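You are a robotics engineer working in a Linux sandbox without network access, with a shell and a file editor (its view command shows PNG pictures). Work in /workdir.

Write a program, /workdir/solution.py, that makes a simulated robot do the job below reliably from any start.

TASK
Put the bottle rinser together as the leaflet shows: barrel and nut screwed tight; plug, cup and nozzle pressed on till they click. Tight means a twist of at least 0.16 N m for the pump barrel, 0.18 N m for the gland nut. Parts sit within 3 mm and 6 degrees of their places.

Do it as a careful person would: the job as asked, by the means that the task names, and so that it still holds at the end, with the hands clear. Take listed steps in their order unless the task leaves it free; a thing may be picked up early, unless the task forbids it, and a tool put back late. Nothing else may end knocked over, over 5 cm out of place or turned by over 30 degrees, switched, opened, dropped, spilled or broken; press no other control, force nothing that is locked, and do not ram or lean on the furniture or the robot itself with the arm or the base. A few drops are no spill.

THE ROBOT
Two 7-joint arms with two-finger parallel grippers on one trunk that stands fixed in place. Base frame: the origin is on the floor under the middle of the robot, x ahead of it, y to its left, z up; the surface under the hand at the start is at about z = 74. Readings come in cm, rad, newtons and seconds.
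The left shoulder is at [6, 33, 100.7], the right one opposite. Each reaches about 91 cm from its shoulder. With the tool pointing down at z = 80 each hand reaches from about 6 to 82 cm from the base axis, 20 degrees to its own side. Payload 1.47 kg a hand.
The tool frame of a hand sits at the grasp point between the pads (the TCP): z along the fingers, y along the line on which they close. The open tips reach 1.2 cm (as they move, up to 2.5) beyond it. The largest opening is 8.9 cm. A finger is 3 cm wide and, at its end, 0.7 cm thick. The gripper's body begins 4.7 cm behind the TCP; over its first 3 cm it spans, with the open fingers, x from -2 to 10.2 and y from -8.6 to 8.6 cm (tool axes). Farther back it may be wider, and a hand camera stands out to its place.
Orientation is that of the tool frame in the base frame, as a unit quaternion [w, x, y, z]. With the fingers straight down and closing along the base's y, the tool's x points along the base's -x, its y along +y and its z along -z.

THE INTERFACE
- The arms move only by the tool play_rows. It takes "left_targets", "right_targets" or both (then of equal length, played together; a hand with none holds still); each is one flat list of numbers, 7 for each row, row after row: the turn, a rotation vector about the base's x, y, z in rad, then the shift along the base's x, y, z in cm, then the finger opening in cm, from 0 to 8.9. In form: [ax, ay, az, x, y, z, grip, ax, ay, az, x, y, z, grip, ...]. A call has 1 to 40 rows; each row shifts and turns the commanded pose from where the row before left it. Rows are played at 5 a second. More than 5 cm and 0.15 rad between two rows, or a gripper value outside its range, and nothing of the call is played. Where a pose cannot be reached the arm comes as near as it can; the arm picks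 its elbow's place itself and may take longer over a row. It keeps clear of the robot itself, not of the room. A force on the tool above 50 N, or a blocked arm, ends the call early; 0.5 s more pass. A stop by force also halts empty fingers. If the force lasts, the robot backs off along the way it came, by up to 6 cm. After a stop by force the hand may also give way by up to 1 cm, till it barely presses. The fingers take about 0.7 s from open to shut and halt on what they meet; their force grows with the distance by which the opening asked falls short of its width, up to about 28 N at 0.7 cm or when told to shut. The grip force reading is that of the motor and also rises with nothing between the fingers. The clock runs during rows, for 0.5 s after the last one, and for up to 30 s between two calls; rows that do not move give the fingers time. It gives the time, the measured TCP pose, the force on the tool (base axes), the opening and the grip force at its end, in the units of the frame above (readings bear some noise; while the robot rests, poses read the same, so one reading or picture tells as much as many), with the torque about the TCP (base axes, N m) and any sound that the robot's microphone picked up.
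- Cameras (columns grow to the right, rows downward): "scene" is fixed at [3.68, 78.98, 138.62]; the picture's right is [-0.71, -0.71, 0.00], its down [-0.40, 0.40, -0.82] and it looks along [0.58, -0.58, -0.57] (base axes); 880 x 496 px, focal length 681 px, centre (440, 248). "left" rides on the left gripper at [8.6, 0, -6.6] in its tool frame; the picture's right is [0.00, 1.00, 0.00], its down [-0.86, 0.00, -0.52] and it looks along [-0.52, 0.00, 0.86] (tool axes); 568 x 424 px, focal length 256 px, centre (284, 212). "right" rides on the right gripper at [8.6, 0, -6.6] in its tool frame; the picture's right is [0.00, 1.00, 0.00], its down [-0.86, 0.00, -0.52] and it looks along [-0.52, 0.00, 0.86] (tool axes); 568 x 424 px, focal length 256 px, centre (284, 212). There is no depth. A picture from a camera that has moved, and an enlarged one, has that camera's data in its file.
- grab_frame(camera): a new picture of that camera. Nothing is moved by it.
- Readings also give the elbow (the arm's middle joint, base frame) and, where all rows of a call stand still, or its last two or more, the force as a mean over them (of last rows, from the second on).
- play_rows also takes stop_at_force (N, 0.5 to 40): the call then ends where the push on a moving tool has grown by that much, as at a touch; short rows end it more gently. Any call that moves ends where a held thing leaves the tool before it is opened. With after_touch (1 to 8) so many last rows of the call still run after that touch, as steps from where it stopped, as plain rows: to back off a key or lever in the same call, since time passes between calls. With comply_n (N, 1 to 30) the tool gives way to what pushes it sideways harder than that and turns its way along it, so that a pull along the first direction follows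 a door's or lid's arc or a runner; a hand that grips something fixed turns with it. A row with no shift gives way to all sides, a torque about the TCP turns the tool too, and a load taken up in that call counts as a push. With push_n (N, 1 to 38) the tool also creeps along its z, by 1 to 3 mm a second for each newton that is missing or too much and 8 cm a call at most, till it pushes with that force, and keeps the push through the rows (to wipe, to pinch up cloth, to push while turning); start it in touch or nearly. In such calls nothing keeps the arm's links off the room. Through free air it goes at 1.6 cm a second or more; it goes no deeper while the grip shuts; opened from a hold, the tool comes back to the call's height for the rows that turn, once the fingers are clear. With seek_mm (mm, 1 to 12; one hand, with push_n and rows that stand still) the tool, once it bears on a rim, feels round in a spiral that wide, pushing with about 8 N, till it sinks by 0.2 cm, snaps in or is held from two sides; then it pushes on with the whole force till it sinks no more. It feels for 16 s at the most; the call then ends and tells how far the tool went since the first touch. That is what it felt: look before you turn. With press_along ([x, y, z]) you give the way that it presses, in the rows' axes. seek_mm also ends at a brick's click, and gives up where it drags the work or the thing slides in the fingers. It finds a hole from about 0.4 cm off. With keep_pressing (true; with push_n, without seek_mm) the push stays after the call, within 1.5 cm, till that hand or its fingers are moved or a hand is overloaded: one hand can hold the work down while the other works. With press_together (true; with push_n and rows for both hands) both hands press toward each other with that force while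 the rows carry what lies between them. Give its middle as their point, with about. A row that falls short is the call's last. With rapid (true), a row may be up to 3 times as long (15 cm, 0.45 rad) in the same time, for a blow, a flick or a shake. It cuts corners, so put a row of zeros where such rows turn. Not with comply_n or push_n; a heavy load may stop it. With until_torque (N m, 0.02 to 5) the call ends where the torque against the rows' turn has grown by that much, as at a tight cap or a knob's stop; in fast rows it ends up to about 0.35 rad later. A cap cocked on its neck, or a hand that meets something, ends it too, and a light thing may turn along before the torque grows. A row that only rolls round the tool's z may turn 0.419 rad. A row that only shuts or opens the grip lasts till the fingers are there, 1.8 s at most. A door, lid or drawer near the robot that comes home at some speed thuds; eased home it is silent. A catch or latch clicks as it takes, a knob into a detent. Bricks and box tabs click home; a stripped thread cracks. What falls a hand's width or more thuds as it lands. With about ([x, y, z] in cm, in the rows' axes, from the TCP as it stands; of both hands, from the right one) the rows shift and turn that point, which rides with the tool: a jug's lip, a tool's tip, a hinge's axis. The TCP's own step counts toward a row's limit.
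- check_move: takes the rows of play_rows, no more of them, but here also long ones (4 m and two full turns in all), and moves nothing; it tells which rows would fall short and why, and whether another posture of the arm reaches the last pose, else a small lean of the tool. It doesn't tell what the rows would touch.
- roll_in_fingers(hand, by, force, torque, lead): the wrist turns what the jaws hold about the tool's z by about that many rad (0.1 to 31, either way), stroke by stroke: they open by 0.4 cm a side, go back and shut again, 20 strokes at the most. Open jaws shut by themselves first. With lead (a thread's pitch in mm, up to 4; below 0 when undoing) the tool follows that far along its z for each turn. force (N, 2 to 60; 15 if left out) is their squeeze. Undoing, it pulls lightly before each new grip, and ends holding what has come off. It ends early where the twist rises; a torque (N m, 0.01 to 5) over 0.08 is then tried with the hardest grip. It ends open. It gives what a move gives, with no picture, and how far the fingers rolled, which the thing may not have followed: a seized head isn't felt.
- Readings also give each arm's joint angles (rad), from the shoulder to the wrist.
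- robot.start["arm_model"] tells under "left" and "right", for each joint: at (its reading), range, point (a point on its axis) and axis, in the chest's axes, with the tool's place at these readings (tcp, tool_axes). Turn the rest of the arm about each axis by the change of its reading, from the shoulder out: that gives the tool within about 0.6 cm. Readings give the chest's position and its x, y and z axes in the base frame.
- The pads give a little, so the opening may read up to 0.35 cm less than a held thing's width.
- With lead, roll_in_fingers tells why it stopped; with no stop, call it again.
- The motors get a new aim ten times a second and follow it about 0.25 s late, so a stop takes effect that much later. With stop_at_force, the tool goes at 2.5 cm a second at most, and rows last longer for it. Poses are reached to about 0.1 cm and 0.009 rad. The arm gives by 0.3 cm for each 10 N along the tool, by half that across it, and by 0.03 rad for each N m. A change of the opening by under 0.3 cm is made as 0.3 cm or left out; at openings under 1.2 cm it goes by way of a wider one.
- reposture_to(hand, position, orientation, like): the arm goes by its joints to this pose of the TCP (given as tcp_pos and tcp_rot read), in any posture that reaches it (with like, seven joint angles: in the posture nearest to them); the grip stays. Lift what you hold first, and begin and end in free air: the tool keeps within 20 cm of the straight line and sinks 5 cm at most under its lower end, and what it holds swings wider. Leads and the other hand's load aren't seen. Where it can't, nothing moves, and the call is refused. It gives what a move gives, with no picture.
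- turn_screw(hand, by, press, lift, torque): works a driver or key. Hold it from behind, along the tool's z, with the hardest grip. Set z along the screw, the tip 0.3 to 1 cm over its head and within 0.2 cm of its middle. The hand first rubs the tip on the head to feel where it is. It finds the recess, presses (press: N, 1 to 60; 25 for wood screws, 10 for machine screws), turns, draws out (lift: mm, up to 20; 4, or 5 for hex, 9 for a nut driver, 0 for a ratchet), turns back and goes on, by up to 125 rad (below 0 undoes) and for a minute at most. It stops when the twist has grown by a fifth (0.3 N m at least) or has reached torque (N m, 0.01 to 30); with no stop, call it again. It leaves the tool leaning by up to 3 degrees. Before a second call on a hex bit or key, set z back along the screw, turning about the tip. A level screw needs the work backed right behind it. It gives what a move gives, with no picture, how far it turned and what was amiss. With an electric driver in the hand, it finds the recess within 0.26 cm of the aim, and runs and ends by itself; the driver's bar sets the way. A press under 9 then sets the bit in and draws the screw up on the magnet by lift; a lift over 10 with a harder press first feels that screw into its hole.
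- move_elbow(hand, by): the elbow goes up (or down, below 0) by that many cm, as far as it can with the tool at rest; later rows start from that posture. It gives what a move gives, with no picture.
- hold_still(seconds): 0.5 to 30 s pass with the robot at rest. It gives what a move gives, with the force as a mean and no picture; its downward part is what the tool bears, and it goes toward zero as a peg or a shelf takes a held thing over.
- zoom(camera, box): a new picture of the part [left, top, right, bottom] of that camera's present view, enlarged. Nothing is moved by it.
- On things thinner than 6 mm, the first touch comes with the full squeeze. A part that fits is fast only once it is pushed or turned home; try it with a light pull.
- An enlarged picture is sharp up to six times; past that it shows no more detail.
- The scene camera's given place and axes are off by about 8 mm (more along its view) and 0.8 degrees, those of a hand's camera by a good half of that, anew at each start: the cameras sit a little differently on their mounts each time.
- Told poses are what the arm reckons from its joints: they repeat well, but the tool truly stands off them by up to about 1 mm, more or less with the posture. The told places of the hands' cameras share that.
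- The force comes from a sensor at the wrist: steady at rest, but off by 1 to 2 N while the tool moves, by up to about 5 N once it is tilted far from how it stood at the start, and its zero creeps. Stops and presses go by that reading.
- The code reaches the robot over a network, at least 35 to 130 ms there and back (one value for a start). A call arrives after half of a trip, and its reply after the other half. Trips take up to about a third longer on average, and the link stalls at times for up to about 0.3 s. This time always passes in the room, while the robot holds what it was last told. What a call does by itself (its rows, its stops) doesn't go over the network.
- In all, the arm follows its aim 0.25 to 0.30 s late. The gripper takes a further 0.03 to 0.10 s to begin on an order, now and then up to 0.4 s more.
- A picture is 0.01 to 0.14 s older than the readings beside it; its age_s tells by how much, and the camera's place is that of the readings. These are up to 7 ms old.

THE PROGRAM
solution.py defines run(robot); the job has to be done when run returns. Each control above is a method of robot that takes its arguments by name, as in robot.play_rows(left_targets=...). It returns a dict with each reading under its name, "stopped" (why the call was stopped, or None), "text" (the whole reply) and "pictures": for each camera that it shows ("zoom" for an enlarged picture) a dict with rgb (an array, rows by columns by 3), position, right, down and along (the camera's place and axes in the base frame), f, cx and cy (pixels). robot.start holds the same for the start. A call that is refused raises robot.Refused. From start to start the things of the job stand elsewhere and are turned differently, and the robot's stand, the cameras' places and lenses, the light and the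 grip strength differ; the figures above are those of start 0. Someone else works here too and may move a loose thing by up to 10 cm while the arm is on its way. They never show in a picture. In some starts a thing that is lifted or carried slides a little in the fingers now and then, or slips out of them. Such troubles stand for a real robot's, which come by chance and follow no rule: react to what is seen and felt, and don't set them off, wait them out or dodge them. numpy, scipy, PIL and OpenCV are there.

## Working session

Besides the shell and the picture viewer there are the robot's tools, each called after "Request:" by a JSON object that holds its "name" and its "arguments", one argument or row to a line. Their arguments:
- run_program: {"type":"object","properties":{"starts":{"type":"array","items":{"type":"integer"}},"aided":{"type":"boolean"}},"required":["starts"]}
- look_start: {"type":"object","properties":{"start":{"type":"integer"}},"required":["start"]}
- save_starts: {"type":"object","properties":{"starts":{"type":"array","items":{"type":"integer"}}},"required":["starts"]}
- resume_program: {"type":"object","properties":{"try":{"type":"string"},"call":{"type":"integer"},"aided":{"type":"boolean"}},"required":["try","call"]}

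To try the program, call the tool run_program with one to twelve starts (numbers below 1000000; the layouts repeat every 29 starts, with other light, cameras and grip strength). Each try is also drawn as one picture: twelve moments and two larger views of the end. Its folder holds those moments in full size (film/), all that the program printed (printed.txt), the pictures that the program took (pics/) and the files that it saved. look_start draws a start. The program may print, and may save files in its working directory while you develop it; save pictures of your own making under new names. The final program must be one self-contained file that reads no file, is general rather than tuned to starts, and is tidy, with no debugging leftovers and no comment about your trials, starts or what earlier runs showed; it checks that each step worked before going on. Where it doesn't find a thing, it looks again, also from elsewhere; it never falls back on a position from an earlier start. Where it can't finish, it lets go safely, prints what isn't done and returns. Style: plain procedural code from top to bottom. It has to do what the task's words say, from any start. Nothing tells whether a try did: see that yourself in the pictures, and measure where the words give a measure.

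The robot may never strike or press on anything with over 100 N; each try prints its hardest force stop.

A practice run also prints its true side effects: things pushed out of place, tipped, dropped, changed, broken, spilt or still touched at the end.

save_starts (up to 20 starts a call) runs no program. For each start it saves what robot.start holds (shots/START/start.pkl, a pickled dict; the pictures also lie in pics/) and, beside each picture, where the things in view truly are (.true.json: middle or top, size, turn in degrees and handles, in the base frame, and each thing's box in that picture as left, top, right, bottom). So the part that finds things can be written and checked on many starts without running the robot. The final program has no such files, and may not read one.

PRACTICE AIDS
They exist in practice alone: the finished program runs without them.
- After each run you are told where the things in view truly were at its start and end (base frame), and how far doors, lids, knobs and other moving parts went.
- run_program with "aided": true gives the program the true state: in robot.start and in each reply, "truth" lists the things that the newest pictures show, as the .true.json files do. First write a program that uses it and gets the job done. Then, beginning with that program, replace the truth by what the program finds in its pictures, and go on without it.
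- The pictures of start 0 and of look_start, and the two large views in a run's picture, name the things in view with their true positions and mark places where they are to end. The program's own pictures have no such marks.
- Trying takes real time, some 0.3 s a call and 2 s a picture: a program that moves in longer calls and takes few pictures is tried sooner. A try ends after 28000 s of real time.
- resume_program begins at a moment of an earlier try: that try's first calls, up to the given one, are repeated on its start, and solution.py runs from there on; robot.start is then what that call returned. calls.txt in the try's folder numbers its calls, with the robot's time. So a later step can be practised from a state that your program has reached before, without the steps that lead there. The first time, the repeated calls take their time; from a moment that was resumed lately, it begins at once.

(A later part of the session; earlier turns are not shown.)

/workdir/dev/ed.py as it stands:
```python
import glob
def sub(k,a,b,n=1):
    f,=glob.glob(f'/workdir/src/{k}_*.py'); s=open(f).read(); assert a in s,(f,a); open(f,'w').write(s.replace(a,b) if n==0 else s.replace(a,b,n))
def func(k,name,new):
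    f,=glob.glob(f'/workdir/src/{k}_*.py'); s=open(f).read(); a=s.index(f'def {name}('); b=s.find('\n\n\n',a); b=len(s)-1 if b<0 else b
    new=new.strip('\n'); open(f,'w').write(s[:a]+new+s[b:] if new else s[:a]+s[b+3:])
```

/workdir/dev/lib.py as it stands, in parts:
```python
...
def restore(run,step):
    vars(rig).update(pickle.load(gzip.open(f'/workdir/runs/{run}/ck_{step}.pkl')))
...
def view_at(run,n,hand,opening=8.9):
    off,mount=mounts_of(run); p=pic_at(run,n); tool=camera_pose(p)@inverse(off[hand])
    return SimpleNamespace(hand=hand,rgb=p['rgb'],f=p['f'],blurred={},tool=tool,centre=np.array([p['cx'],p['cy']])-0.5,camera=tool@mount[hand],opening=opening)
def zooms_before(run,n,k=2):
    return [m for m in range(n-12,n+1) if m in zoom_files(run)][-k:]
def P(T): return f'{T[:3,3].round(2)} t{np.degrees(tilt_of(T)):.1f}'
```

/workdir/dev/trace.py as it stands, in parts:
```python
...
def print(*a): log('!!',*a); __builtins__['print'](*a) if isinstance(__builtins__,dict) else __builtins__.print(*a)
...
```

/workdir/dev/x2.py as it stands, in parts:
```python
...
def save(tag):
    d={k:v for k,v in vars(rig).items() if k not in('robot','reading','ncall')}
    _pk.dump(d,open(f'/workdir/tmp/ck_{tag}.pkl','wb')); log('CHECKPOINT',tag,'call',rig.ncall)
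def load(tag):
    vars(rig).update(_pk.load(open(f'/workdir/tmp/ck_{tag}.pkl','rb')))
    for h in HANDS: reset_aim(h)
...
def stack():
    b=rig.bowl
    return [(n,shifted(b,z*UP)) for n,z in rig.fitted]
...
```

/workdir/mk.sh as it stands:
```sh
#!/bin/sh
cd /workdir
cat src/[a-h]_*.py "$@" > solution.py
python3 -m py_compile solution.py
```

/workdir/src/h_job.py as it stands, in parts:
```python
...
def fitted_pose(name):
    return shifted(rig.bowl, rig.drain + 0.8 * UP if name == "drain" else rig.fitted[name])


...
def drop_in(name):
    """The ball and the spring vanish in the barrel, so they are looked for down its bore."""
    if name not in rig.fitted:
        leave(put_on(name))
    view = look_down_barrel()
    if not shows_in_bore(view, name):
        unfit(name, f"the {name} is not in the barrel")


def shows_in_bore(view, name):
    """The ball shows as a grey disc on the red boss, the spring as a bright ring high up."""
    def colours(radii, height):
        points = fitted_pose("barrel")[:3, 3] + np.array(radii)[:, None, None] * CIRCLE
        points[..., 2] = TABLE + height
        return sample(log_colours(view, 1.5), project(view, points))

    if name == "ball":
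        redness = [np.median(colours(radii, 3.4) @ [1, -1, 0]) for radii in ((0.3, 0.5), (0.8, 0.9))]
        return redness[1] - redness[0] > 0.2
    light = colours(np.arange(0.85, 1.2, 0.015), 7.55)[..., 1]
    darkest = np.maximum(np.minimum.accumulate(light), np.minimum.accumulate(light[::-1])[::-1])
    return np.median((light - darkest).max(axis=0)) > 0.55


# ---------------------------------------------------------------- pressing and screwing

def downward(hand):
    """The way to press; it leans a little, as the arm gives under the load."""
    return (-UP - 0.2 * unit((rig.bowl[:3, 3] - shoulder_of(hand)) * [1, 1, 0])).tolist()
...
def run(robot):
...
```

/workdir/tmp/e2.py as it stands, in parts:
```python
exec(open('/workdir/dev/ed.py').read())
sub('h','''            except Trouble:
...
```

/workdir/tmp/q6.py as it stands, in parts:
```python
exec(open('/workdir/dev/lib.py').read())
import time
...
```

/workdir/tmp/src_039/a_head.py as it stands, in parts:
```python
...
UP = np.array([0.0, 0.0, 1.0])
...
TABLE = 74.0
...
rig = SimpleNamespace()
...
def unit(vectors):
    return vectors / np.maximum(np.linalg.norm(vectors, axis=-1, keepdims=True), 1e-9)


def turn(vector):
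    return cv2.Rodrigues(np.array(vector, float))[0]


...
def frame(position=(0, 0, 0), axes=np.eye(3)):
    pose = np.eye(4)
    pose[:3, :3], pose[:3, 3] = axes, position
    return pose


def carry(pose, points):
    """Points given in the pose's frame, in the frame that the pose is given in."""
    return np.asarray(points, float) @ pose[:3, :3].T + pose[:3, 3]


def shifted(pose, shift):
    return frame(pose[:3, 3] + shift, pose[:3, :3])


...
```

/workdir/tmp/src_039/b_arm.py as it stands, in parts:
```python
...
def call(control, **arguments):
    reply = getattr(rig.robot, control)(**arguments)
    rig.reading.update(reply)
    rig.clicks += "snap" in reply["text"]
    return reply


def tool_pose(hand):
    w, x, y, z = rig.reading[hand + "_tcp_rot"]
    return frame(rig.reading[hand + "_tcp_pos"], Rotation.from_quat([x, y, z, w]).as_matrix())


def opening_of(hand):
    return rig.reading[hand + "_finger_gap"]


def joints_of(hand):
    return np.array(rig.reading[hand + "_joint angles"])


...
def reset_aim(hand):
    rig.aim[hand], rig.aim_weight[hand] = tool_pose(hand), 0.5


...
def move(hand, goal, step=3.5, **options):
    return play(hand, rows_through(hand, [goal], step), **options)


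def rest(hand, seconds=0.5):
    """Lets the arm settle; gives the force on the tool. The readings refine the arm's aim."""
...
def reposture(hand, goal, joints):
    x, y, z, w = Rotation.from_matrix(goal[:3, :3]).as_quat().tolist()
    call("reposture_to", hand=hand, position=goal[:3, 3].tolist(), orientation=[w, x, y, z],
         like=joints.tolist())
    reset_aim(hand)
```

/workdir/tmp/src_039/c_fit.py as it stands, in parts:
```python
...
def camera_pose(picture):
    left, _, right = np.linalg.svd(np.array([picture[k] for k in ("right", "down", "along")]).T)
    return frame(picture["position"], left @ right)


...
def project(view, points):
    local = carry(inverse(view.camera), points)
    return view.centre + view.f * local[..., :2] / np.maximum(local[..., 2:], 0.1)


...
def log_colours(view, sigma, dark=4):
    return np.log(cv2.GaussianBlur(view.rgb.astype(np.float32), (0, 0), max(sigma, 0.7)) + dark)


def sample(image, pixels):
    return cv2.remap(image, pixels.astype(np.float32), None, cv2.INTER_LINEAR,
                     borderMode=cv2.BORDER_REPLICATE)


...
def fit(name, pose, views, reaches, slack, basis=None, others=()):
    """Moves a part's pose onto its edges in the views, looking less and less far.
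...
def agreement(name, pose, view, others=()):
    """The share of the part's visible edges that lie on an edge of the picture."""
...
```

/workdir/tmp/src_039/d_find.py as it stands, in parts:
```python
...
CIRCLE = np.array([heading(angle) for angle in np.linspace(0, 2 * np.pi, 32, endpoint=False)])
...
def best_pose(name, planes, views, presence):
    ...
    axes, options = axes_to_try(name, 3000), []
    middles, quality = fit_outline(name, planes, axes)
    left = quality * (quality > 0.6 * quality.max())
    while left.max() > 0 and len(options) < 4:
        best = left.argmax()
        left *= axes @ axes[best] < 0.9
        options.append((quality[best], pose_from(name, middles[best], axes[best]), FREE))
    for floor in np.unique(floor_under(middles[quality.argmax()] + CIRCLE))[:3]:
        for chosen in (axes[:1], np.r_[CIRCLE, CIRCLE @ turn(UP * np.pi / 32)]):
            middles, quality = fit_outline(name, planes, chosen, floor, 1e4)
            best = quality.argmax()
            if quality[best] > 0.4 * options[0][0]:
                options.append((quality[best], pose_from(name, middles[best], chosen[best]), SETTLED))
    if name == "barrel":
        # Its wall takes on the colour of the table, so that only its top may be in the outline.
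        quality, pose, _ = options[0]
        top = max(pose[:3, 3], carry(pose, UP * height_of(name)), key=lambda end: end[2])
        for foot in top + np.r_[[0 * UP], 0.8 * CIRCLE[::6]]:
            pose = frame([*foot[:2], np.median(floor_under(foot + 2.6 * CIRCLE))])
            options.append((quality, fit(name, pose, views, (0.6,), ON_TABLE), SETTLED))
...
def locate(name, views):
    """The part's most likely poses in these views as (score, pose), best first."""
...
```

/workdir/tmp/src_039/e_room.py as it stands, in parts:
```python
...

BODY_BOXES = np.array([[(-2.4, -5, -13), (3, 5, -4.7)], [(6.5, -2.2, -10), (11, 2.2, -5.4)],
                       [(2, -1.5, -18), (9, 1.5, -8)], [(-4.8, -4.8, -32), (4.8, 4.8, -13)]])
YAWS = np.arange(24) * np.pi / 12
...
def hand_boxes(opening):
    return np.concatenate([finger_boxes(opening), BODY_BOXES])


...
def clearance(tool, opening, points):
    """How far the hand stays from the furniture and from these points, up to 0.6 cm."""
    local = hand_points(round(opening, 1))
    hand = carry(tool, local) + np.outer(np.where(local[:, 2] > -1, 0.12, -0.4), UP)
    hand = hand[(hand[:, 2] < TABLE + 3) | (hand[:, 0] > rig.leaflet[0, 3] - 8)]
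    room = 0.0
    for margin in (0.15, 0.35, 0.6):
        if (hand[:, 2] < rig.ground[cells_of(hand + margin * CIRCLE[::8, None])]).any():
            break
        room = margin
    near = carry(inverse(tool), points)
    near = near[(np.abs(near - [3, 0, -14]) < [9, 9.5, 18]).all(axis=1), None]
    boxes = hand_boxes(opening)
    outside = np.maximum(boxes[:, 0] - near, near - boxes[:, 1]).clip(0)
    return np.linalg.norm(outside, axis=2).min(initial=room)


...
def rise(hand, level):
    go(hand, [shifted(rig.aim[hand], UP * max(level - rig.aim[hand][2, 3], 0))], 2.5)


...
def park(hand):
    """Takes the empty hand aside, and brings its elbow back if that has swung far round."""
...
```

```bash
cd /workdir && python3 - <<'E'
import glob
from PIL import Image
def last(run,pat,k,before=9999): return [f for f in sorted(glob.glob(f'/workdir/runs/{run}/dbg/*{pat}*')) if int(f.split('/')[-1][:4])<=before][-k:]
fs=last('039_start29','look_barrel',2)+last('039_start31','look_plunger',2)+last('039_start39','look_plug',2)+last('039_start33','look_plug',2,235)+last('039_start30','look_nut',2,775)+last('039_start32','bore_spring',1)+last('039_start43','bore_spring',2)+last('039_start36','bore_spring',1)+last('039_start36','bore_ball',1)
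ims=[Image.open(f) for f in fs]; c=5; r=(len(ims)+c-1)//c; S=Image.new('RGB',(378*c,282*r))
for k,i in enumerate(ims): S.paste(i,(378*(k%c),282*(k//c)))
S.save('/workdir/tmp/a.png')
E
ls runs/039_start33/film | head -20; grep -n -e '^23[2-8] ' runs/039_start33/calls.txt; grep -A3 -B3 'met something' runs/039_start33/log.txt | head -8 | cut -c1-260
```

```text
00_0s.png
01_27s.png
02_58s.png
03_84s.png
04_133s.png
05_169s.png
06_203s.png
07_256s.png
08_317s.png
09_401s.png
10_501s.png
11_591s.png
232:232 371.6 s zoom
233:233 377.1 s play_rows
234:234 378.2 s hold_still
235:235 378.2 s zoom
236:236 379.5 s play_rows
237:237 381.3 s play_rows
238:238 382.3 s hold_still
[372s #232]   look plug [40.60 -20.97 74.90] t90.0 err[0.12 0.06 -0.00] tt90 scores [0.50 0.44]
[372s #232]   take plug right pitch -0.62 lean 54 roll 0 clear 0.40 [0.22 0.00 3.50]
[381s #237]        play_rows right {'stop_at_force': 6} [39.14 -18.32 78.48] stopped in row 4 (right hand): touch; the commanded pose now lies on the row's line, as far along as the tool got
[382s #238] !! the fingers met something on their way to the plug
[395s #248]   look plug [40.58 -20.99 74.90] t90.0 err[0.11 0.05 -0.00] tt90 scores [0.50]
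[395s #248]   take plug right pitch -0.62 lean 54 roll 0 clear 0.40 [0.22 0.00 3.50]
[405s #253]        play_rows right {'stop_at_force': 6} [39.18 -18.26 79.01] stopped in row 3 (right hand): touch; the commanded pose now lies on the row's line, as far along as the tool got
[406s #254] !! the fingers met something on their way to the plug
```

View /workdir/tmp/a.png

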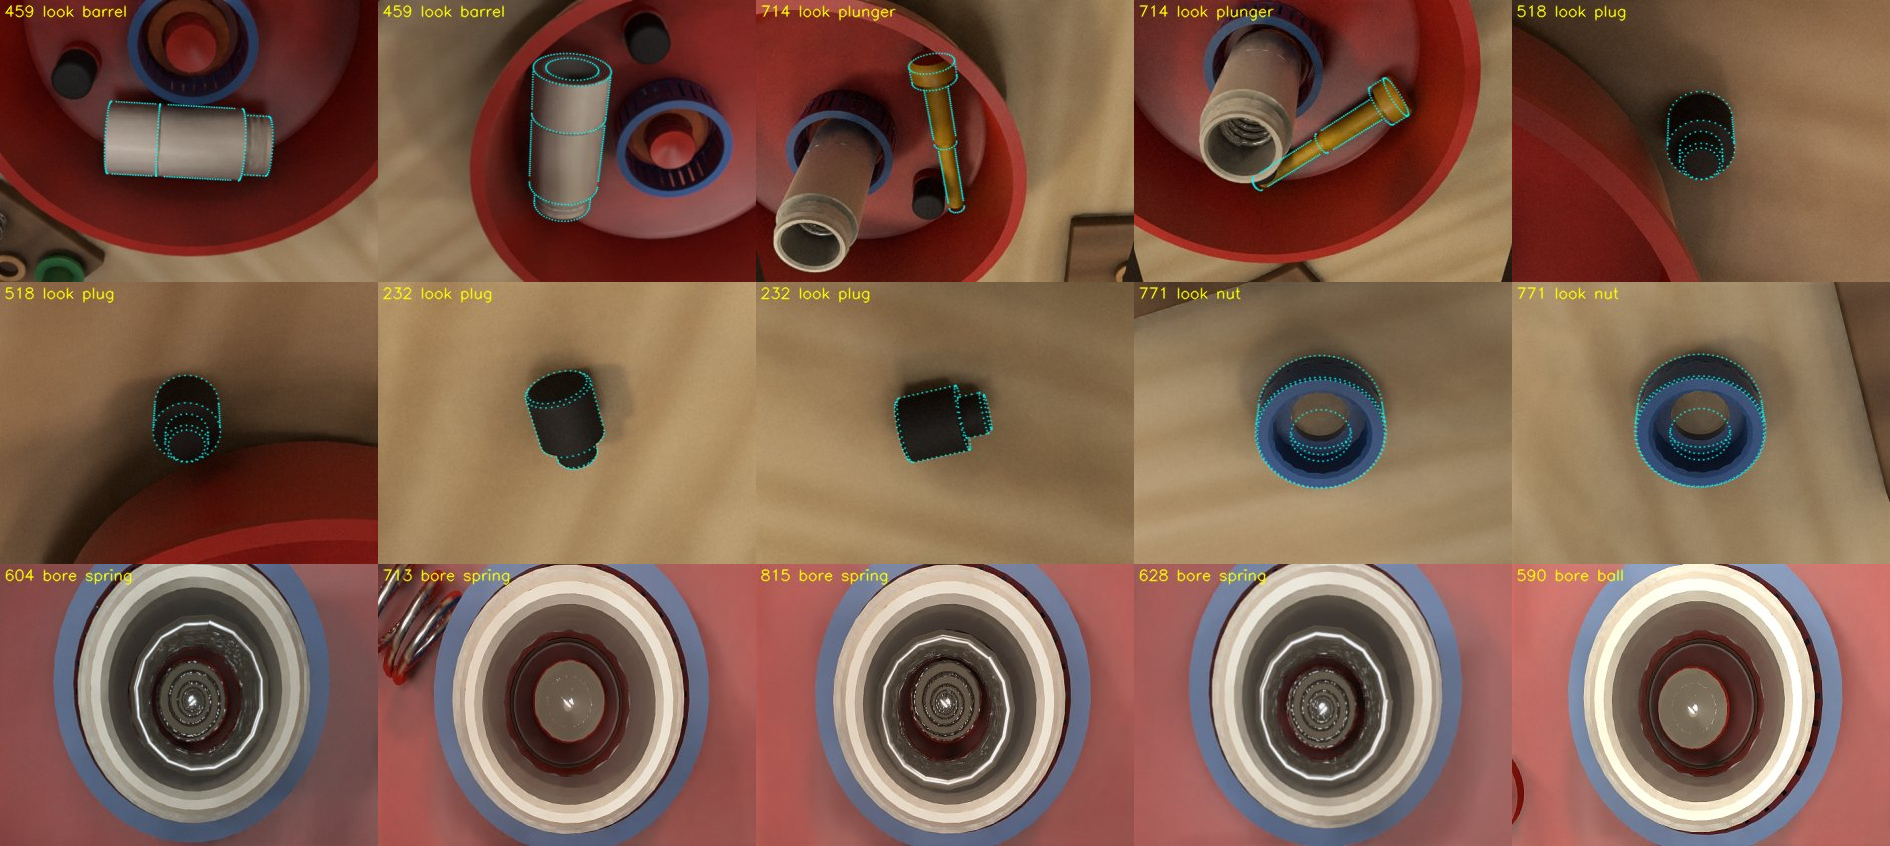

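```bash
cd /workdir && cat > tmp/q7.py <<'E'
exec(open('/workdir/dev/lib.py').read())
for f in sorted(glob.glob('/workdir/runs/03[789]_*/bore_*.pkl')):
    v,rig.bowl=pickle.load(open(f,'rb')); v=SimpleNamespace(**v); run=f.split('/')[-2]; name=f.split('_')[-2]
    rig.fitted={'barrel':np.array([0,0,1.87])}
    pose=fitted_pose('barrel'); fits=[fit('barrel',shifted(pose,o),[v],(0.1,0.05,0.03),(0.2,0.2)+(1e-4,)*4) for o in np.r_[[0*UP],0.17*CIRCLE[::6]]]
    sc=[agreement('barrel',p,v) for p in fits]; b=fits[np.argmax(sc)]
    def colours(c,radii,height):
        points = c + np.array(radii)[:, None, None] * CIRCLE; points[..., 2] = TABLE + height
        return sample(log_colours(v, 1.5), project(v, points))
    out=[]
    for c,lo,hi in ((pose[:3,3],0.85,1.2),(b[:3,3],0.85,1.2),(b[:3,3],0.75,1.25)):
        light = colours(c,np.arange(lo,hi,0.015), 7.55)[..., 1]
        darkest = np.maximum(np.minimum.accumulate(light), np.minimum.accumulate(light[::-1])[::-1])
        out.append(np.median((light - darkest).max(axis=0)))
    for c in (pose[:3,3],b[:3,3]):
        r=[np.median(colours(c,radii, 3.4) @ [1, -1, 0]) for radii in ((0.3, 0.5), (0.8, 0.9))]; out.append(r[1]-r[0])
    print(run[2:].replace('start',''),name[:2],*(f'{x:.2f}' for x in out),f'{np.linalg.norm((b-pose)[:2,3]):.2f}',end=' | ' if name=='ball' else '\n')
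E
python3 tmp/q7.py; python3 - <<'E'
from PIL import Image
a=Image.open('/workdir/runs/039_start33/film/09_401s.png').convert('RGB'); b=Image.open('/workdir/runs/039_start33/film/10_501s.png').convert('RGB'); print(a.size)
S=Image.new('RGB',(a.width*2,a.height)); S.paste(a,(0,0)); S.paste(b,(a.width,0)); S.save('/workdir/tmp/a.png')
E
```

```text
7_1 ba 0.02 0.01 0.19 0.43 0.45 0.05 | 7_1 sp 0.97 1.04 1.11 0.25 0.17 0.08
7_10 ba 0.01 0.01 0.27 0.50 0.49 0.00 | 7_10 sp 0.99 1.03 1.19 0.34 0.35 0.02
7_11 ba 0.01 0.01 0.37 0.47 0.49 0.04 | 7_11 sp 1.00 0.97 1.09 0.37 0.37 0.01
7_12 ba 0.03 0.02 0.36 0.47 0.46 0.10 | 7_12 sp 0.98 1.01 1.09 0.27 0.26 0.01
7_4 ba 0.01 0.00 0.31 0.50 0.50 0.05 | 7_4 sp 1.20 1.18 1.27 0.31 0.37 0.06
7_5 ba 0.01 0.02 0.35 0.56 0.56 0.04 | 7_5 sp 1.08 1.05 1.23 0.41 0.33 0.05
7_7 ba 0.01 0.01 0.34 0.47 0.47 0.02 | 7_7 sp 1.04 1.01 1.13 0.28 0.29 0.02
7_8 ba 0.01 0.01 0.39 0.50 0.49 0.05 | 7_8 sp 1.04 1.04 1.10 0.24 0.26 0.07
8_13 ba 0.02 0.01 0.43 0.54 0.53 0.03 | 8_13 sp 1.14 1.14 1.31 0.41 0.41 0.00
8_15 ba 0.01 0.01 0.29 0.50 0.50 0.02 | 8_15 sp 1.09 1.09 1.14 0.19 0.20 0.01
8_16 ba 0.01 0.01 0.28 0.46 0.47 0.02 | 8_16 sp 0.98 0.99 1.11 0.34 0.32 0.04
8_17 ba 0.01 0.01 0.38 0.48 0.46 0.06 | 8_17 sp 1.08 1.14 1.24 0.36 0.40 0.06
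8_18 ba 0.00 0.00 0.33 0.45 0.45 0.01 | 8_18 sp 1.17 1.16 1.21 0.38 0.38 0.02
8_19 ba 0.01 0.01 0.30 0.48 0.50 0.05 | 8_19 sp 1.10 1.08 1.15 0.31 0.22 0.05
8_6 ba 0.01 0.01 0.33 0.49 0.49 0.01 | 8_6 sp 1.06 1.06 1.15 0.39 0.36 0.02
8_9 ba 0.01 0.01 0.41 0.53 0.53 0.01 | 8_9 sp 1.16 1.10 1.24 0.33 0.39 0.07
9_30 ba 0.01 0.01 0.37 0.50 0.49 0.02 | 9_30 sp 1.05 1.05 1.16 0.38 0.40 0.03
9_31 ba 0.01 0.01 0.26 0.48 0.49 0.03 | 9_31 sp 1.15 1.18 1.29 0.42 0.40 0.03
9_32 ba 0.02 0.01 0.26 0.49 0.49 0.07 | 9_32 sp 0.79 0.78 1.09 0.26 0.04 0.20
9_36 ba 0.01 0.01 0.31 0.45 0.47 0.05 | 9_36 sp 1.01 0.99 1.15 0.36 0.25 0.05
9_37 ba 0.01 0.01 0.29 0.50 0.51 0.04 | 9_37 sp 1.05 1.06 1.19 0.40 0.36 0.06
9_40 ba 0.00 0.00 0.34 0.40 0.41 0.04 | 9_40 sp 0.93 0.96 1.12 0.29 0.36 0.03
9_43 ba 0.01 0.00 0.32 0.52 0.53 0.04 | 9_43 sp 0.00 0.00 0.30 0.47 0.51 0.05
9_43 sp 0.98 0.97 1.13 0.30 0.34 0.08
(640, 400)
```

View /workdir/tmp/a.png

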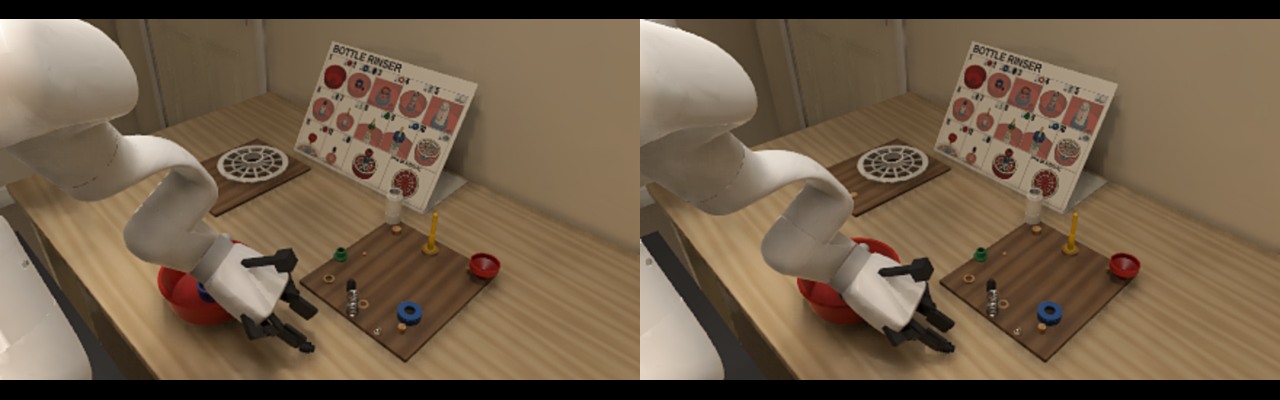

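```bash
cd /workdir && cat > tmp/x1.py <<'E'

def run(robot):
    vars(rig).update(_pk.load(__import__('gzip').open('/workdir/runs/039_start33/ck_plug.pkl'))); rig.robot=robot; rig.reading=dict(robot.start)
    h='right'; reset_aim(h); rig.grip[h]=3.0
    def rd():
        F=rest(h,1); return F,np.array(rig.reading[h+'_torque'])
    F0,M0=rd(); print(tool_pose(h).round(2).tolist(),F0,M0,joints_of(h))
    for k in range(7):
        r=move(h,shifted(rig.aim[h],-0.7*UP),0.35,stop_at_force=6); F,M=rd(); T=tool_pose(h); dF,dM=F-F0,M-M0
        print(k,T[:3,3],bool(r['stopped']),dF,dM,'lever(tool)',T[:3,:3].T@np.cross(dF,dM)/max(dF@dF,1e-3)*100,'dir',T[:3,:3].T@unit(dF))
        if np.linalg.norm(dF)>4: break
    _Im.fromarray(call('zoom',camera='scene',box=[300,150,700,400])['pictures']['zoom']['rgb']).save('scene.png')
E
./mk.sh dev/tools.py tmp/x1.py
```

```text
(no output)
```

Request:
{"name": "resume_program", "arguments": {
  "try": "039_start33",
  "call": 236,
  "aided": true
}}

```text
start 33: the program ran to its end; ended at 398 s after 14 calls; force stops 0; side effects: ri bowl is still touched; picture: runs/040_start33/film.png
truly, at the start (base frame, cm): rinser bowl middle [55.1, 4.2, 77.0], turned -93.0 degrees; strainer ring middle [48.4, 43.9, 75.7], turned 147.0 degrees; seal ring middle [50.5, 27.0, 75.2], turned -151.0 degrees; valve ball middle [50.1, -26.2, 75.7], turned -141.0 degrees; spring middle [50.6, -20.0, 77.2], turned 161.0 degrees; plunger middle [73.3, -19.8, 79.7], turned 91.0 degrees; guide bush middle [59.1, -8.9, 76.1], turned -23.0 degrees; drip grid middle [68.5, 31.5, 76.2], turned 90.0 degrees; drain plug middle [61.4, -15.0, 76.2], turned 11.0 degrees; pump barrel middle [76.1, -7.9, 78.7], turned -120.0 degrees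; gland nut middle [56.9, -27.4, 75.8], turned -88.0 degrees; bottle cup middle [74.5, -30.8, 76.8], turned 54.0 degrees; spray nozzle middle [54.3, -16.2, 76.3], turned -96.0 degrees; pump board middle [63.3, -19.9, 75.2], turned -89.0 degrees; blue glass cloth middle [52.5, -65.7, 76.0], its own corners [[52.3, -66.0, 74.1], [56.9, -54.0, 75.8], [57.7, -58.5, 77.1], [42.7, -71.3, 74.1]], 22% lying open; grid board middle [64.0, 31.5, 74.8], turned -90.0 degrees
truly, at the end (base frame, cm): rinser bowl middle [36.1, 1.3, 77.0], turned -92.0 degrees; strainer ring middle [36.1, 1.3, 76.0], turned 120.0 degrees; seal ring middle [50.5, 27.0, 75.2], turned -151.0 degrees; valve ball middle [50.1, -26.2, 75.7], turned -141.0 degrees; spring middle [50.6, -20.0, 77.2], turned 161.0 degrees; plunger middle [73.3, -19.8, 79.7], turned 91.0 degrees; guide bush middle [59.1, -8.9, 76.1], turned -23.0 degrees; drip grid middle [68.5, 31.5, 76.2], turned 90.0 degrees; drain plug middle [39.9, -20.0, 74.9], turned -150.0 degrees; pump barrel middle [76.1, -7.9, 78.7], turned -120.0 degrees; gland nut middle [56.9, -27.4, 75.8], turned -88.0 degrees; bottle cup middle [74.5, -30.8, 76.8], turned 54.0 degrees; spray nozzle middle [54.3, -16.2, 76.3], turned -96.0 degrees; pump board middle [63.3, -19.9, 75.2], turned -89.0 degrees
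[[0.29, -0.87, 0.4, 39.14], [-0.51, -0.49, -0.71, -18.36], [0.81, 0.0, -0.58, 80.4], [0.0, 0.0, 0.0, 1.0]] [ 1.02 -0.22  0.48] [ 0.06  0.11 -0.1 ] [ 1.435  0.311 -0.56   2.429 -0.845  1.049  2.588]
0 [ 39.14 -18.35  79.74] False [ 0.53  0.33 -0.54] [-0.07  0.03 -0.07] lever(tool) [ -1.231  -4.488 -11.531] dir [-0.552 -0.756  0.353]
1 [ 39.13 -18.36  79.07] False [ 0.45 -0.1   0.05] [ 0.04  0.07 -0.05] lever(tool) [  7.815  -6.175 -17.429] dir [ 0.474 -0.741  0.475]
2 [ 39.16 -18.3   78.45] False [-0.34 -1.16  3.19] [0.39 0.16 0.1 ] lever(tool) [ -4.496  -0.713 -11.856] dir [ 0.9    0.25  -0.356]
3 [ 39.14 -18.31  78.26] True [ 0.47 -1.16  3.  ] [ 0.35  0.18 -0.02] lever(tool) [ -2.871  -0.733 -11.714] dir [ 0.969  0.051 -0.241]
4 [ 39.13 -18.29  78.24] True [ 0.04 -1.41  3.72] [0.43 0.18 0.07] lever(tool) [ -3.508  -0.782 -11.289] dir [ 0.939  0.162 -0.303]
5 [ 39.12 -18.27  78.08] True [-0.51 -2.16  4.65] [0.58 0.23 0.16] lever(tool) [ -3.557  -0.572 -11.97 ] dir [ 0.914  0.289 -0.285]
```

```bash
cd /workdir && cat > tmp/x1.py <<'E'

def run(robot):
    vars(rig).update(_pk.load(__import__('gzip').open('/workdir/runs/039_start33/ck_plug.pkl'))); rig.robot=robot; rig.reading=dict(robot.start); rig.mishaps=0
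    h='right'; reset_aim(h); reset_aim('left'); rig.grip[h]=3.0; rise(h,100); ims=[]
    cam=robot.start['pictures']['scene'] if 'scene' in robot.start['pictures'] else call('grab_frame',camera='scene')['pictures']['scene']
    eye=np.array(cam['position']); p=np.array([48,30,100.]); s=unit(p-eye)
    park('right')
    for k,spin in enumerate((0,np.pi/2)):
        z=unit(-UP-(-UP@s)*s); x=np.cross(s,z); A=np.c_[x,np.cross(z,x),z]@turn(UP*spin)
        for T in (frame(p,A),frame(p,A@turn(UP*np.pi))):
            try: reposture('left',T,joints_of('left')); break
            except rig.robot.Refused as e: print(e)
        rest('left'); T=tool_pose('left')
        v=SimpleNamespace(camera=camera_pose(cam),f=cam['f'],centre=np.array([cam['cx'],cam['cy']]))
        u=project(v,carry(T,[1,0,-12])); box=[u[0]-290,u[1]-164,u[0]+290,u[1]+164]; box=np.clip(box,0,[880,496,880,496]).tolist()
        q=call('zoom',camera='scene',box=box)['pictures']['zoom']
        _pk.dump((q,T,opening_of('left')),open(f'side{k}.pkl','wb'))
E
./mk.sh dev/tools.py tmp/x1.py
```

```text
(no output)
```

Request:
{"name": "resume_program", "arguments": {
  "try": "039_start33",
  "call": 236
}}

```text
start 33: the program ran to its end; ended at 403 s after 10 calls; force stops 0; side effects: none; picture: runs/041_start33/film.png
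truly, at the start (base frame, cm): rinser bowl middle [55.1, 4.2, 77.0], turned -93.0 degrees; strainer ring middle [48.4, 43.9, 75.7], turned 147.0 degrees; seal ring middle [50.5, 27.0, 75.2], turned -151.0 degrees; valve ball middle [50.1, -26.2, 75.7], turned -141.0 degrees; spring middle [50.6, -20.0, 77.2], turned 161.0 degrees; plunger middle [73.3, -19.8, 79.7], turned 91.0 degrees; guide bush middle [59.1, -8.9, 76.1], turned -23.0 degrees; drip grid middle [68.5, 31.5, 76.2], turned 90.0 degrees; drain plug middle [61.4, -15.0, 76.2], turned 11.0 degrees; pump barrel middle [76.1, -7.9, 78.7], turned -120.0 degrees; gland nut middle [56.9, -27.4, 75.8], turned -88.0 degrees; bottle cup middle [74.5, -30.8, 76.8], turned 54.0 degrees; spray nozzle middle [54.3, -16.2, 76.3], turned -96.0 degrees; pump board middle [63.3, -19.9, 75.2], turned -89.0 degrees; blue glass cloth middle [52.5, -65.7, 76.0], its own corners [[52.3, -66.0, 74.1], [56.9, -54.0, 75.8], [57.7, -58.5, 77.1], [42.7, -71.3, 74.1]], 22% lying open; grid board middle [64.0, 31.5, 74.8], turned -90.0 degrees
truly, at the end (base frame, cm): seal ring middle [50.5, 27.0, 75.2], turned -151.0 degrees; valve ball middle [50.1, -26.2, 75.7], turned -141.0 degrees; plunger middle [73.3, -19.8, 79.7], turned 91.0 degrees; drip grid middle [68.5, 31.5, 76.2], turned 90.0 degrees; drain plug middle [39.9, -20.0, 74.9], turned -150.0 degrees; gland nut middle [56.9, -27.4, 75.8], turned -88.0 degrees; bottle cup middle [74.5, -30.8, 76.8], turned 54.0 degrees; grid board middle [64.0, 31.5, 74.8], turned -90.0 degrees; muslin middle [35.0, -63.3, 75.9], its own corners [[25.5, -67.3, 74.1], [29.8, -60.0, 74.1], [40.3, -60.9, 74.1], [34.4, -70.4, 74.2]], 23% lying open; blue glass cloth middle [52.5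, -65.7, 76.0], its own corners [[52.3, -66.0, 74.1], [56.9, -54.0, 75.8], [57.7, -58.5, 77.1], [42.7, -71.3, 74.1]], 22% lying open
```

```bash
cd /workdir && cat > tmp/v2.py <<'E'
exec(open('/workdir/dev/lib.py').read())
d=sorted(glob.glob('/workdir/runs/*_start33/side0.pkl'))[-1][:-9]; ims=[]
for k in (0,1):
    q,T,op=pickle.load(open(d+f'side{k}.pkl','rb')); v=SimpleNamespace(camera=camera_pose(q),f=q['f'],centre=np.array([q['cx'],q['cy']])-0.5)
    a,z=np.meshgrid(np.arange(-13,14,0.04),np.arange(-30,4,0.04)); pts=np.stack([a,0*a,z] if k==0 else [0*a,a,z],-1)
    im=np.ascontiguousarray((255*(sample(q['rgb'],project(v,carry(T,pts)))/255)**0.7).astype(np.uint8))
    for t in range(-12,14,2): cv2.line(im,(int((t+13)*25),0),(int((t+13)*25),10),(255,255,0)); cv2.putText(im,str(t),(int((t+13)*25)-8,24),0,0.4,(255,255,0))
    for t in range(-28,4,2): cv2.putText(im,str(t),(0,int((t+30)*25)+4),0,0.4,(255,255,0))
    for lo,hi in hand_boxes(op): cv2.rectangle(im,(int((lo[k]+13)*25),int((lo[2]+30)*25)),(int((hi[k]+13)*25),int((hi[2]+30)*25)),(0,255,255))
    ims.append(im)
Image.fromarray(np.hstack(ims)).save('/workdir/tmp/a.png')
E
python3 tmp/v2.py
```

```text
(no output)
```

View /workdir/tmp/a.png

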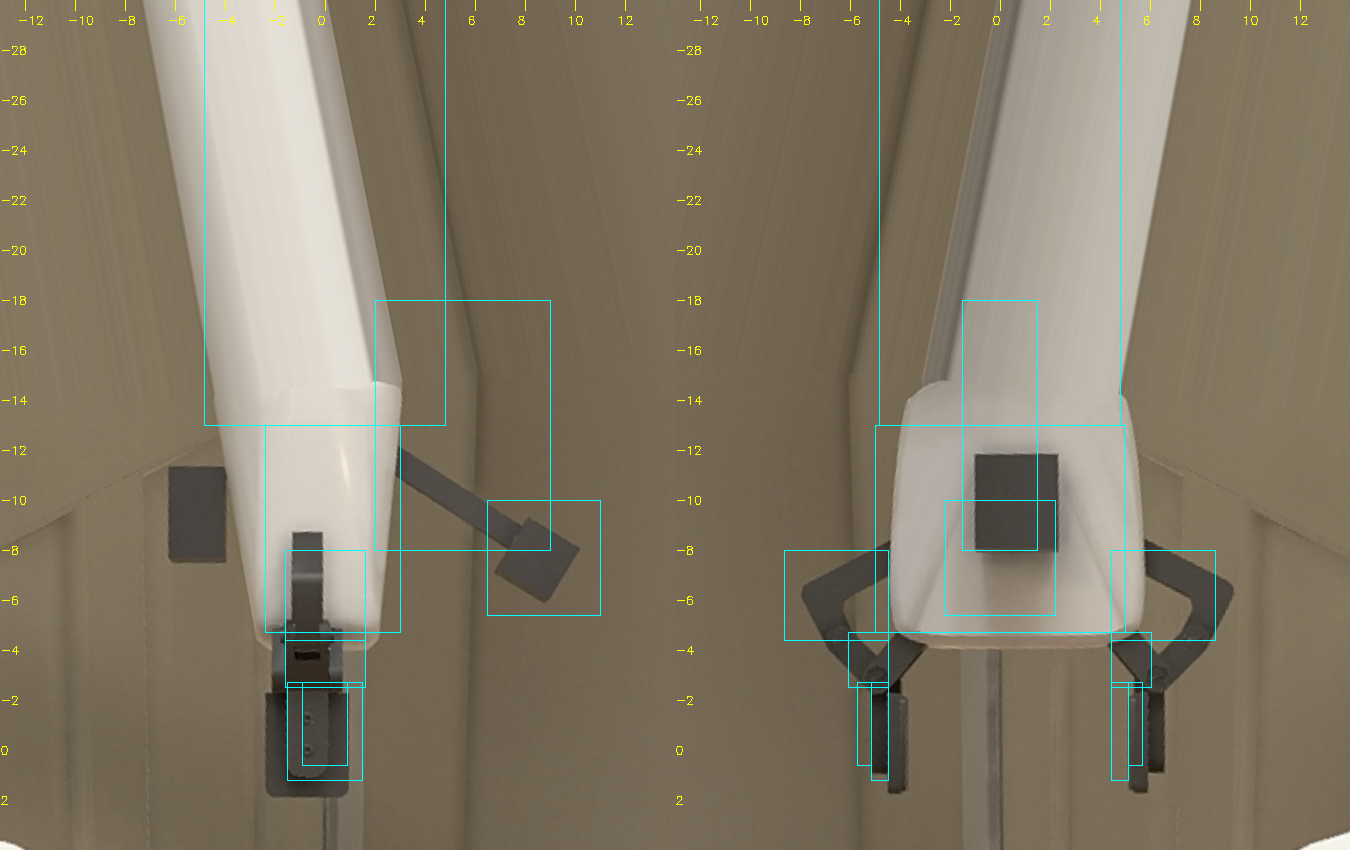

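```bash
cd /workdir && cat > tmp/e3.py <<'E'
exec(open('/workdir/dev/ed.py').read())
sub('e','''BODY_BOXES = np.array([[(-2.4, -5, -13), (3, 5, -4.7)], [(6.5, -2.2, -10), (11, 2.2, -5.4)],
                       [(2, -1.5, -18), (9, 1.5, -8)], [(-4.8, -4.8, -32), (4.8, 4.8, -13)]])''',
'''BODY_BOXES = np.array([[(-2.6, -5, -8), (2.8, 5, -4.7)], [(-3.6, -5, -13), (3.6, 5, -8)],
                       [(-5.9, -1.9, -12.1), (-3, 1.9, -7.7)], [(6.5, -2.2, -10), (11, 2.2, -5.4)],
                       [(2, -1.5, -14), (9, 1.5, -8)], [(-4.8, -4.8, -32), (4.8, 4.8, -13)]])''')
sub('e','near - [3, 0, -14]) < [9, 9.5, 18]','near - [2.5, 0, -14]) < [9.5, 9.5, 18]')
sub('d','''        for chosen in (axes[:1], np.r_[CIRCLE''','''        for chosen in (axes[:1], -axes[:1], np.r_[CIRCLE''')
sub('d','''            if quality[best] > 0.4 * options[0][0]:''','''            if quality[best] > 0.4 * options[0][0] and chosen[best, 2] > axes[-1, 2] - 0.01:''')
func('h','shows_in_bore','''def shows_in_bore(view, name):
    """The ball shows as a grey disc on the red boss, the spring as a bright ring high up."""
    picture, signs = log_colours(view, 1.5), []

    def colours(radii, height):
        points = fitted_pose("barrel")[:3, 3] + off + np.array(radii)[:, None, None] * CIRCLE
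        points[..., 2] = TABLE + height
        return sample(picture, project(view, points))

    for off in np.r_[[0 * UP], 0.1 * CIRCLE[::4], 0.2 * CIRCLE[::2]]:
        if name == "ball":
            redness = [np.median(colours(radii, 3.4) @ [1, -1, 0]) for radii in ((0.3, 0.5), (0.8, 0.9))]
            signs.append((redness[1] - redness[0]) / 0.25)
        else:
            light = colours(np.arange(0.85, 1.2, 0.015), 7.55)[..., 1]
            darkest = np.maximum(np.minimum.accumulate(light), np.minimum.accumulate(light[::-1])[::-1])
            signs.append(np.median((light - darkest).max(axis=0)) / 0.6)
    return max(signs) > 1
''')
E
python3 tmp/e3.py; cat > tmp/q7.py <<'E'
exec(open('/workdir/dev/lib.py').read())
import builtins
def max(*a,**k):
    r=builtins.max(*a,**k); globals()['LAST']=r; return r
res={}
for f in sorted(glob.glob('/workdir/runs/0[23]*_*/bore_*.pkl')):
    v,rig.bowl=pickle.load(open(f,'rb')); v=SimpleNamespace(**v); run=f.split('/')[-2]; name=f.split('_')[-2]
    for err in ([0,0,0],[0.2,0,0]):
        rig.fitted={'barrel':np.array([0,0,1.87])+err}
        for n in ('ball','spring'):
            shows_in_bore(v,n); res.setdefault((name,n,err[0]),[]).append(round(float(LAST),2))
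for k,v in res.items(): v=sorted(v); print(k,v[:4],v[-3:])
# empty barrels seen from above
print(glob.glob('/workdir/runs/*/bore*empty*'),glob.glob('/workdir/data/*bore*'))
restore('039_start30','nut'); print('barrel offset',rig.fitted['barrel'])
restore('039_start32','spring'); print('barrel offset',rig.fitted['barrel'])
restore('039_start30','nut')
for n in (743,771):
    vs=[view_at('039_start30',k,'right') for k in zooms_before('039_start30',n)]
    print([(round(s,2),P(p)) for s,p in locate('nut',vs)])
E
python3 tmp/q7.py; cat tmp/q3.py | head -30; cat tmp/q5.py
```

```text
('ball', 'ball', 0) [1.69, 1.91, 1.91, 1.91] [2.22, 2.22, 2.27]
('ball', 'spring', 0) [0.02, 0.04, 0.04, 0.05] [0.14, 0.16, 0.19]
('ball', 'ball', 0.2) [1.86, 1.89, 1.93, 1.93] [2.2, 2.28, 2.3]
('ball', 'spring', 0.2) [0.03, 0.04, 0.06, 0.06] [0.3, 0.3, 0.36]
('spring', 'ball', 0) [1.31, 1.32, 1.36, 1.38] [1.69, 1.73, 2.06]
('spring', 'spring', 0) [0.06, 1.67, 1.7, 1.71] [2.06, 2.07, 2.16]
('spring', 'ball', 0.2) [1.04, 1.16, 1.26, 1.28] [1.66, 1.67, 2.0]
('spring', 'spring', 0.2) [0.05, 1.65, 1.66, 1.7] [2.03, 2.06, 2.16]
[] []
barrel offset [-0.047 -0.079  1.953]
barrel offset [-0.056 -0.067  1.855]
[(np.float64(0.56), '[ 56.07 -29.49  74.  ] t0.0')]
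[(np.float64(0.58), '[ 44.2  -15.91  74.13] t2.1')]
exec(open('/workdir/dev/lib.py').read())
exec(open('/workdir/tmp/p1.py').read().split("def desc")[0].split('\n',1)[1])
for s in map(int,sys.argv[1:]):
    D=setup(s); out=[]; rig.mishaps=0
    for n,vs in D.close.items():
        if n in('ball','bowl'): continue
        r=locate(n,vs); sc,p=r[0]; e=np.linalg.norm(middle_of(n,p)-D.truth[n]['centre']); dt=np.degrees(tilt_of(p))-D.truth[n]['tilt']
        if e>0.3 or abs(dt)>4 or sc<0.45: out.append(f'{n} {sc:.2f} e{e:.2f} dt{dt:.0f} tt{D.truth[n]["tilt"]} rest{rest_error(n,p):.2f}')
    rig.loose={'bowl':rig.loose['bowl']}; find_parts(D.wide)
    out+=[f'WIDE {n} {np.linalg.norm(middle_of(n,p)-D.truth[n]["centre"]):.1f}' for n,p in rig.loose.items() if np.linalg.norm(middle_of(n,p)-D.truth[n]['centre'])>0.8]+[f'MISSING {n}' for n in COLOURS if n not in rig.loose]
    print(s,' '.join(out),flush=True)
exec(open('/workdir/dev/lib.py').read())
exec(open('/workdir/tmp/p1.py').read().split("if __name__")[0].split('\n',1)[1])
# planner on fallen poses
from scipy.spatial import ConvexHull
def stable(n):
    sec=SECTIONS[n] if n!='grid' else np.r_[SECTIONS[n],SECTIONS['hub']]
    pts=np.r_[sec,sec*[-1,1]]; H=ConvexHull(pts); 
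    a,b=sec[:-1],sec[1:]; r=(a[:,0]+b[:,0])/2; z=(a[:,1]+b[:,1])/2; w=(b[:,1]-a[:,1])*r*r; com=np.array([0,(w*z).sum()/w.sum()]); out=set()
    for (i,j),eq in zip(H.simplices,H.equations):
        t=(com-pts[i])@(pts[j]-pts[i])/((pts[j]-pts[i])@(pts[j]-pts[i]))
        if 0.05<t<0.95 and np.linalg.norm(pts[j]-pts[i])>0.5: out.add(round(float(np.arccos(-eq[1])),3))
    return sorted(out)
def posed(n,tilt,az,xy,floor):
    p=frame((0,0,0),turn(UP*az)@turn([0,tilt,0])); p=shifted(p,np.r_[xy-middle_of(n,p)[:2],0]); return shifted(p,UP*(floor-lowest_of(n,p)))
def solve(n,pose,depth=0):
    rig.loose[n]=pose
    g=next(grasps_of(n,pose,fitting_holds(n)),None)
    if g: return 'D'
    if n=='seal': return 'shift'
    p=plan_standing(n,pose)
    if p: return 'S'
    p=plan_laying(n,pose)
    if p and depth<2: return f'L{np.degrees(tilt_of(p[3]@p[1])):.0f}'+solve(n,p[3]@p[1],depth+1)
    try: lift_out(n,pose)
    except Trouble: return 'X'
    except KeyboardInterrupt: return 'O'
def travel(*a): raise KeyboardInterrupt
D=setup(0); rig.mishaps=0; where=sys.argv[1]
for n,_ in STEPS:
    if n!='bowl':
        out=[]; t0=time.time()
        for tilt in [t for t in (stable(n) if n!='ball' else []) if t>0.1 and not(t>3 and n in('seal','spring','strainer','plunger','nozzle'))]:
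            if where=='table': res=[solve(n,posed(n,tilt,az,np.array([42,-22]),74)) for az in (0.3,2.2,4)]
            elif n in('grid',): continue
            else:
                fl=74+(6.4 if 'grid' in rig.fitted else 0.8); rr=min(5.2,7.2-radius_of(n)) if n!='strainer' else 4.4
                res=[solve(n,posed(n,tilt,a+az,rig.bowl[:2,3]+rr*heading(a)[:2],fl)) for a,az in ((1.5,1.57),(3,-1.57),(4.5,0.6),(2.2,3.5)) if tilt>0.1 and tilt<3 or a<3.1]
            out.append(f'{np.degrees(tilt):.0f}: '+','.join(res))
        print(n,' | '.join(out),f'{time.time()-t0:.0f}s',flush=True)
    rig.loose.pop(n,None)
    if n=='bowl': rig.bowl=frame([37,1,74]); rig.fitted[n]=np.zeros(3); rig.drain=heading(0)*5.39
    else: rig.fitted[n]=seat_guesses(n)[0][:3,3]
```

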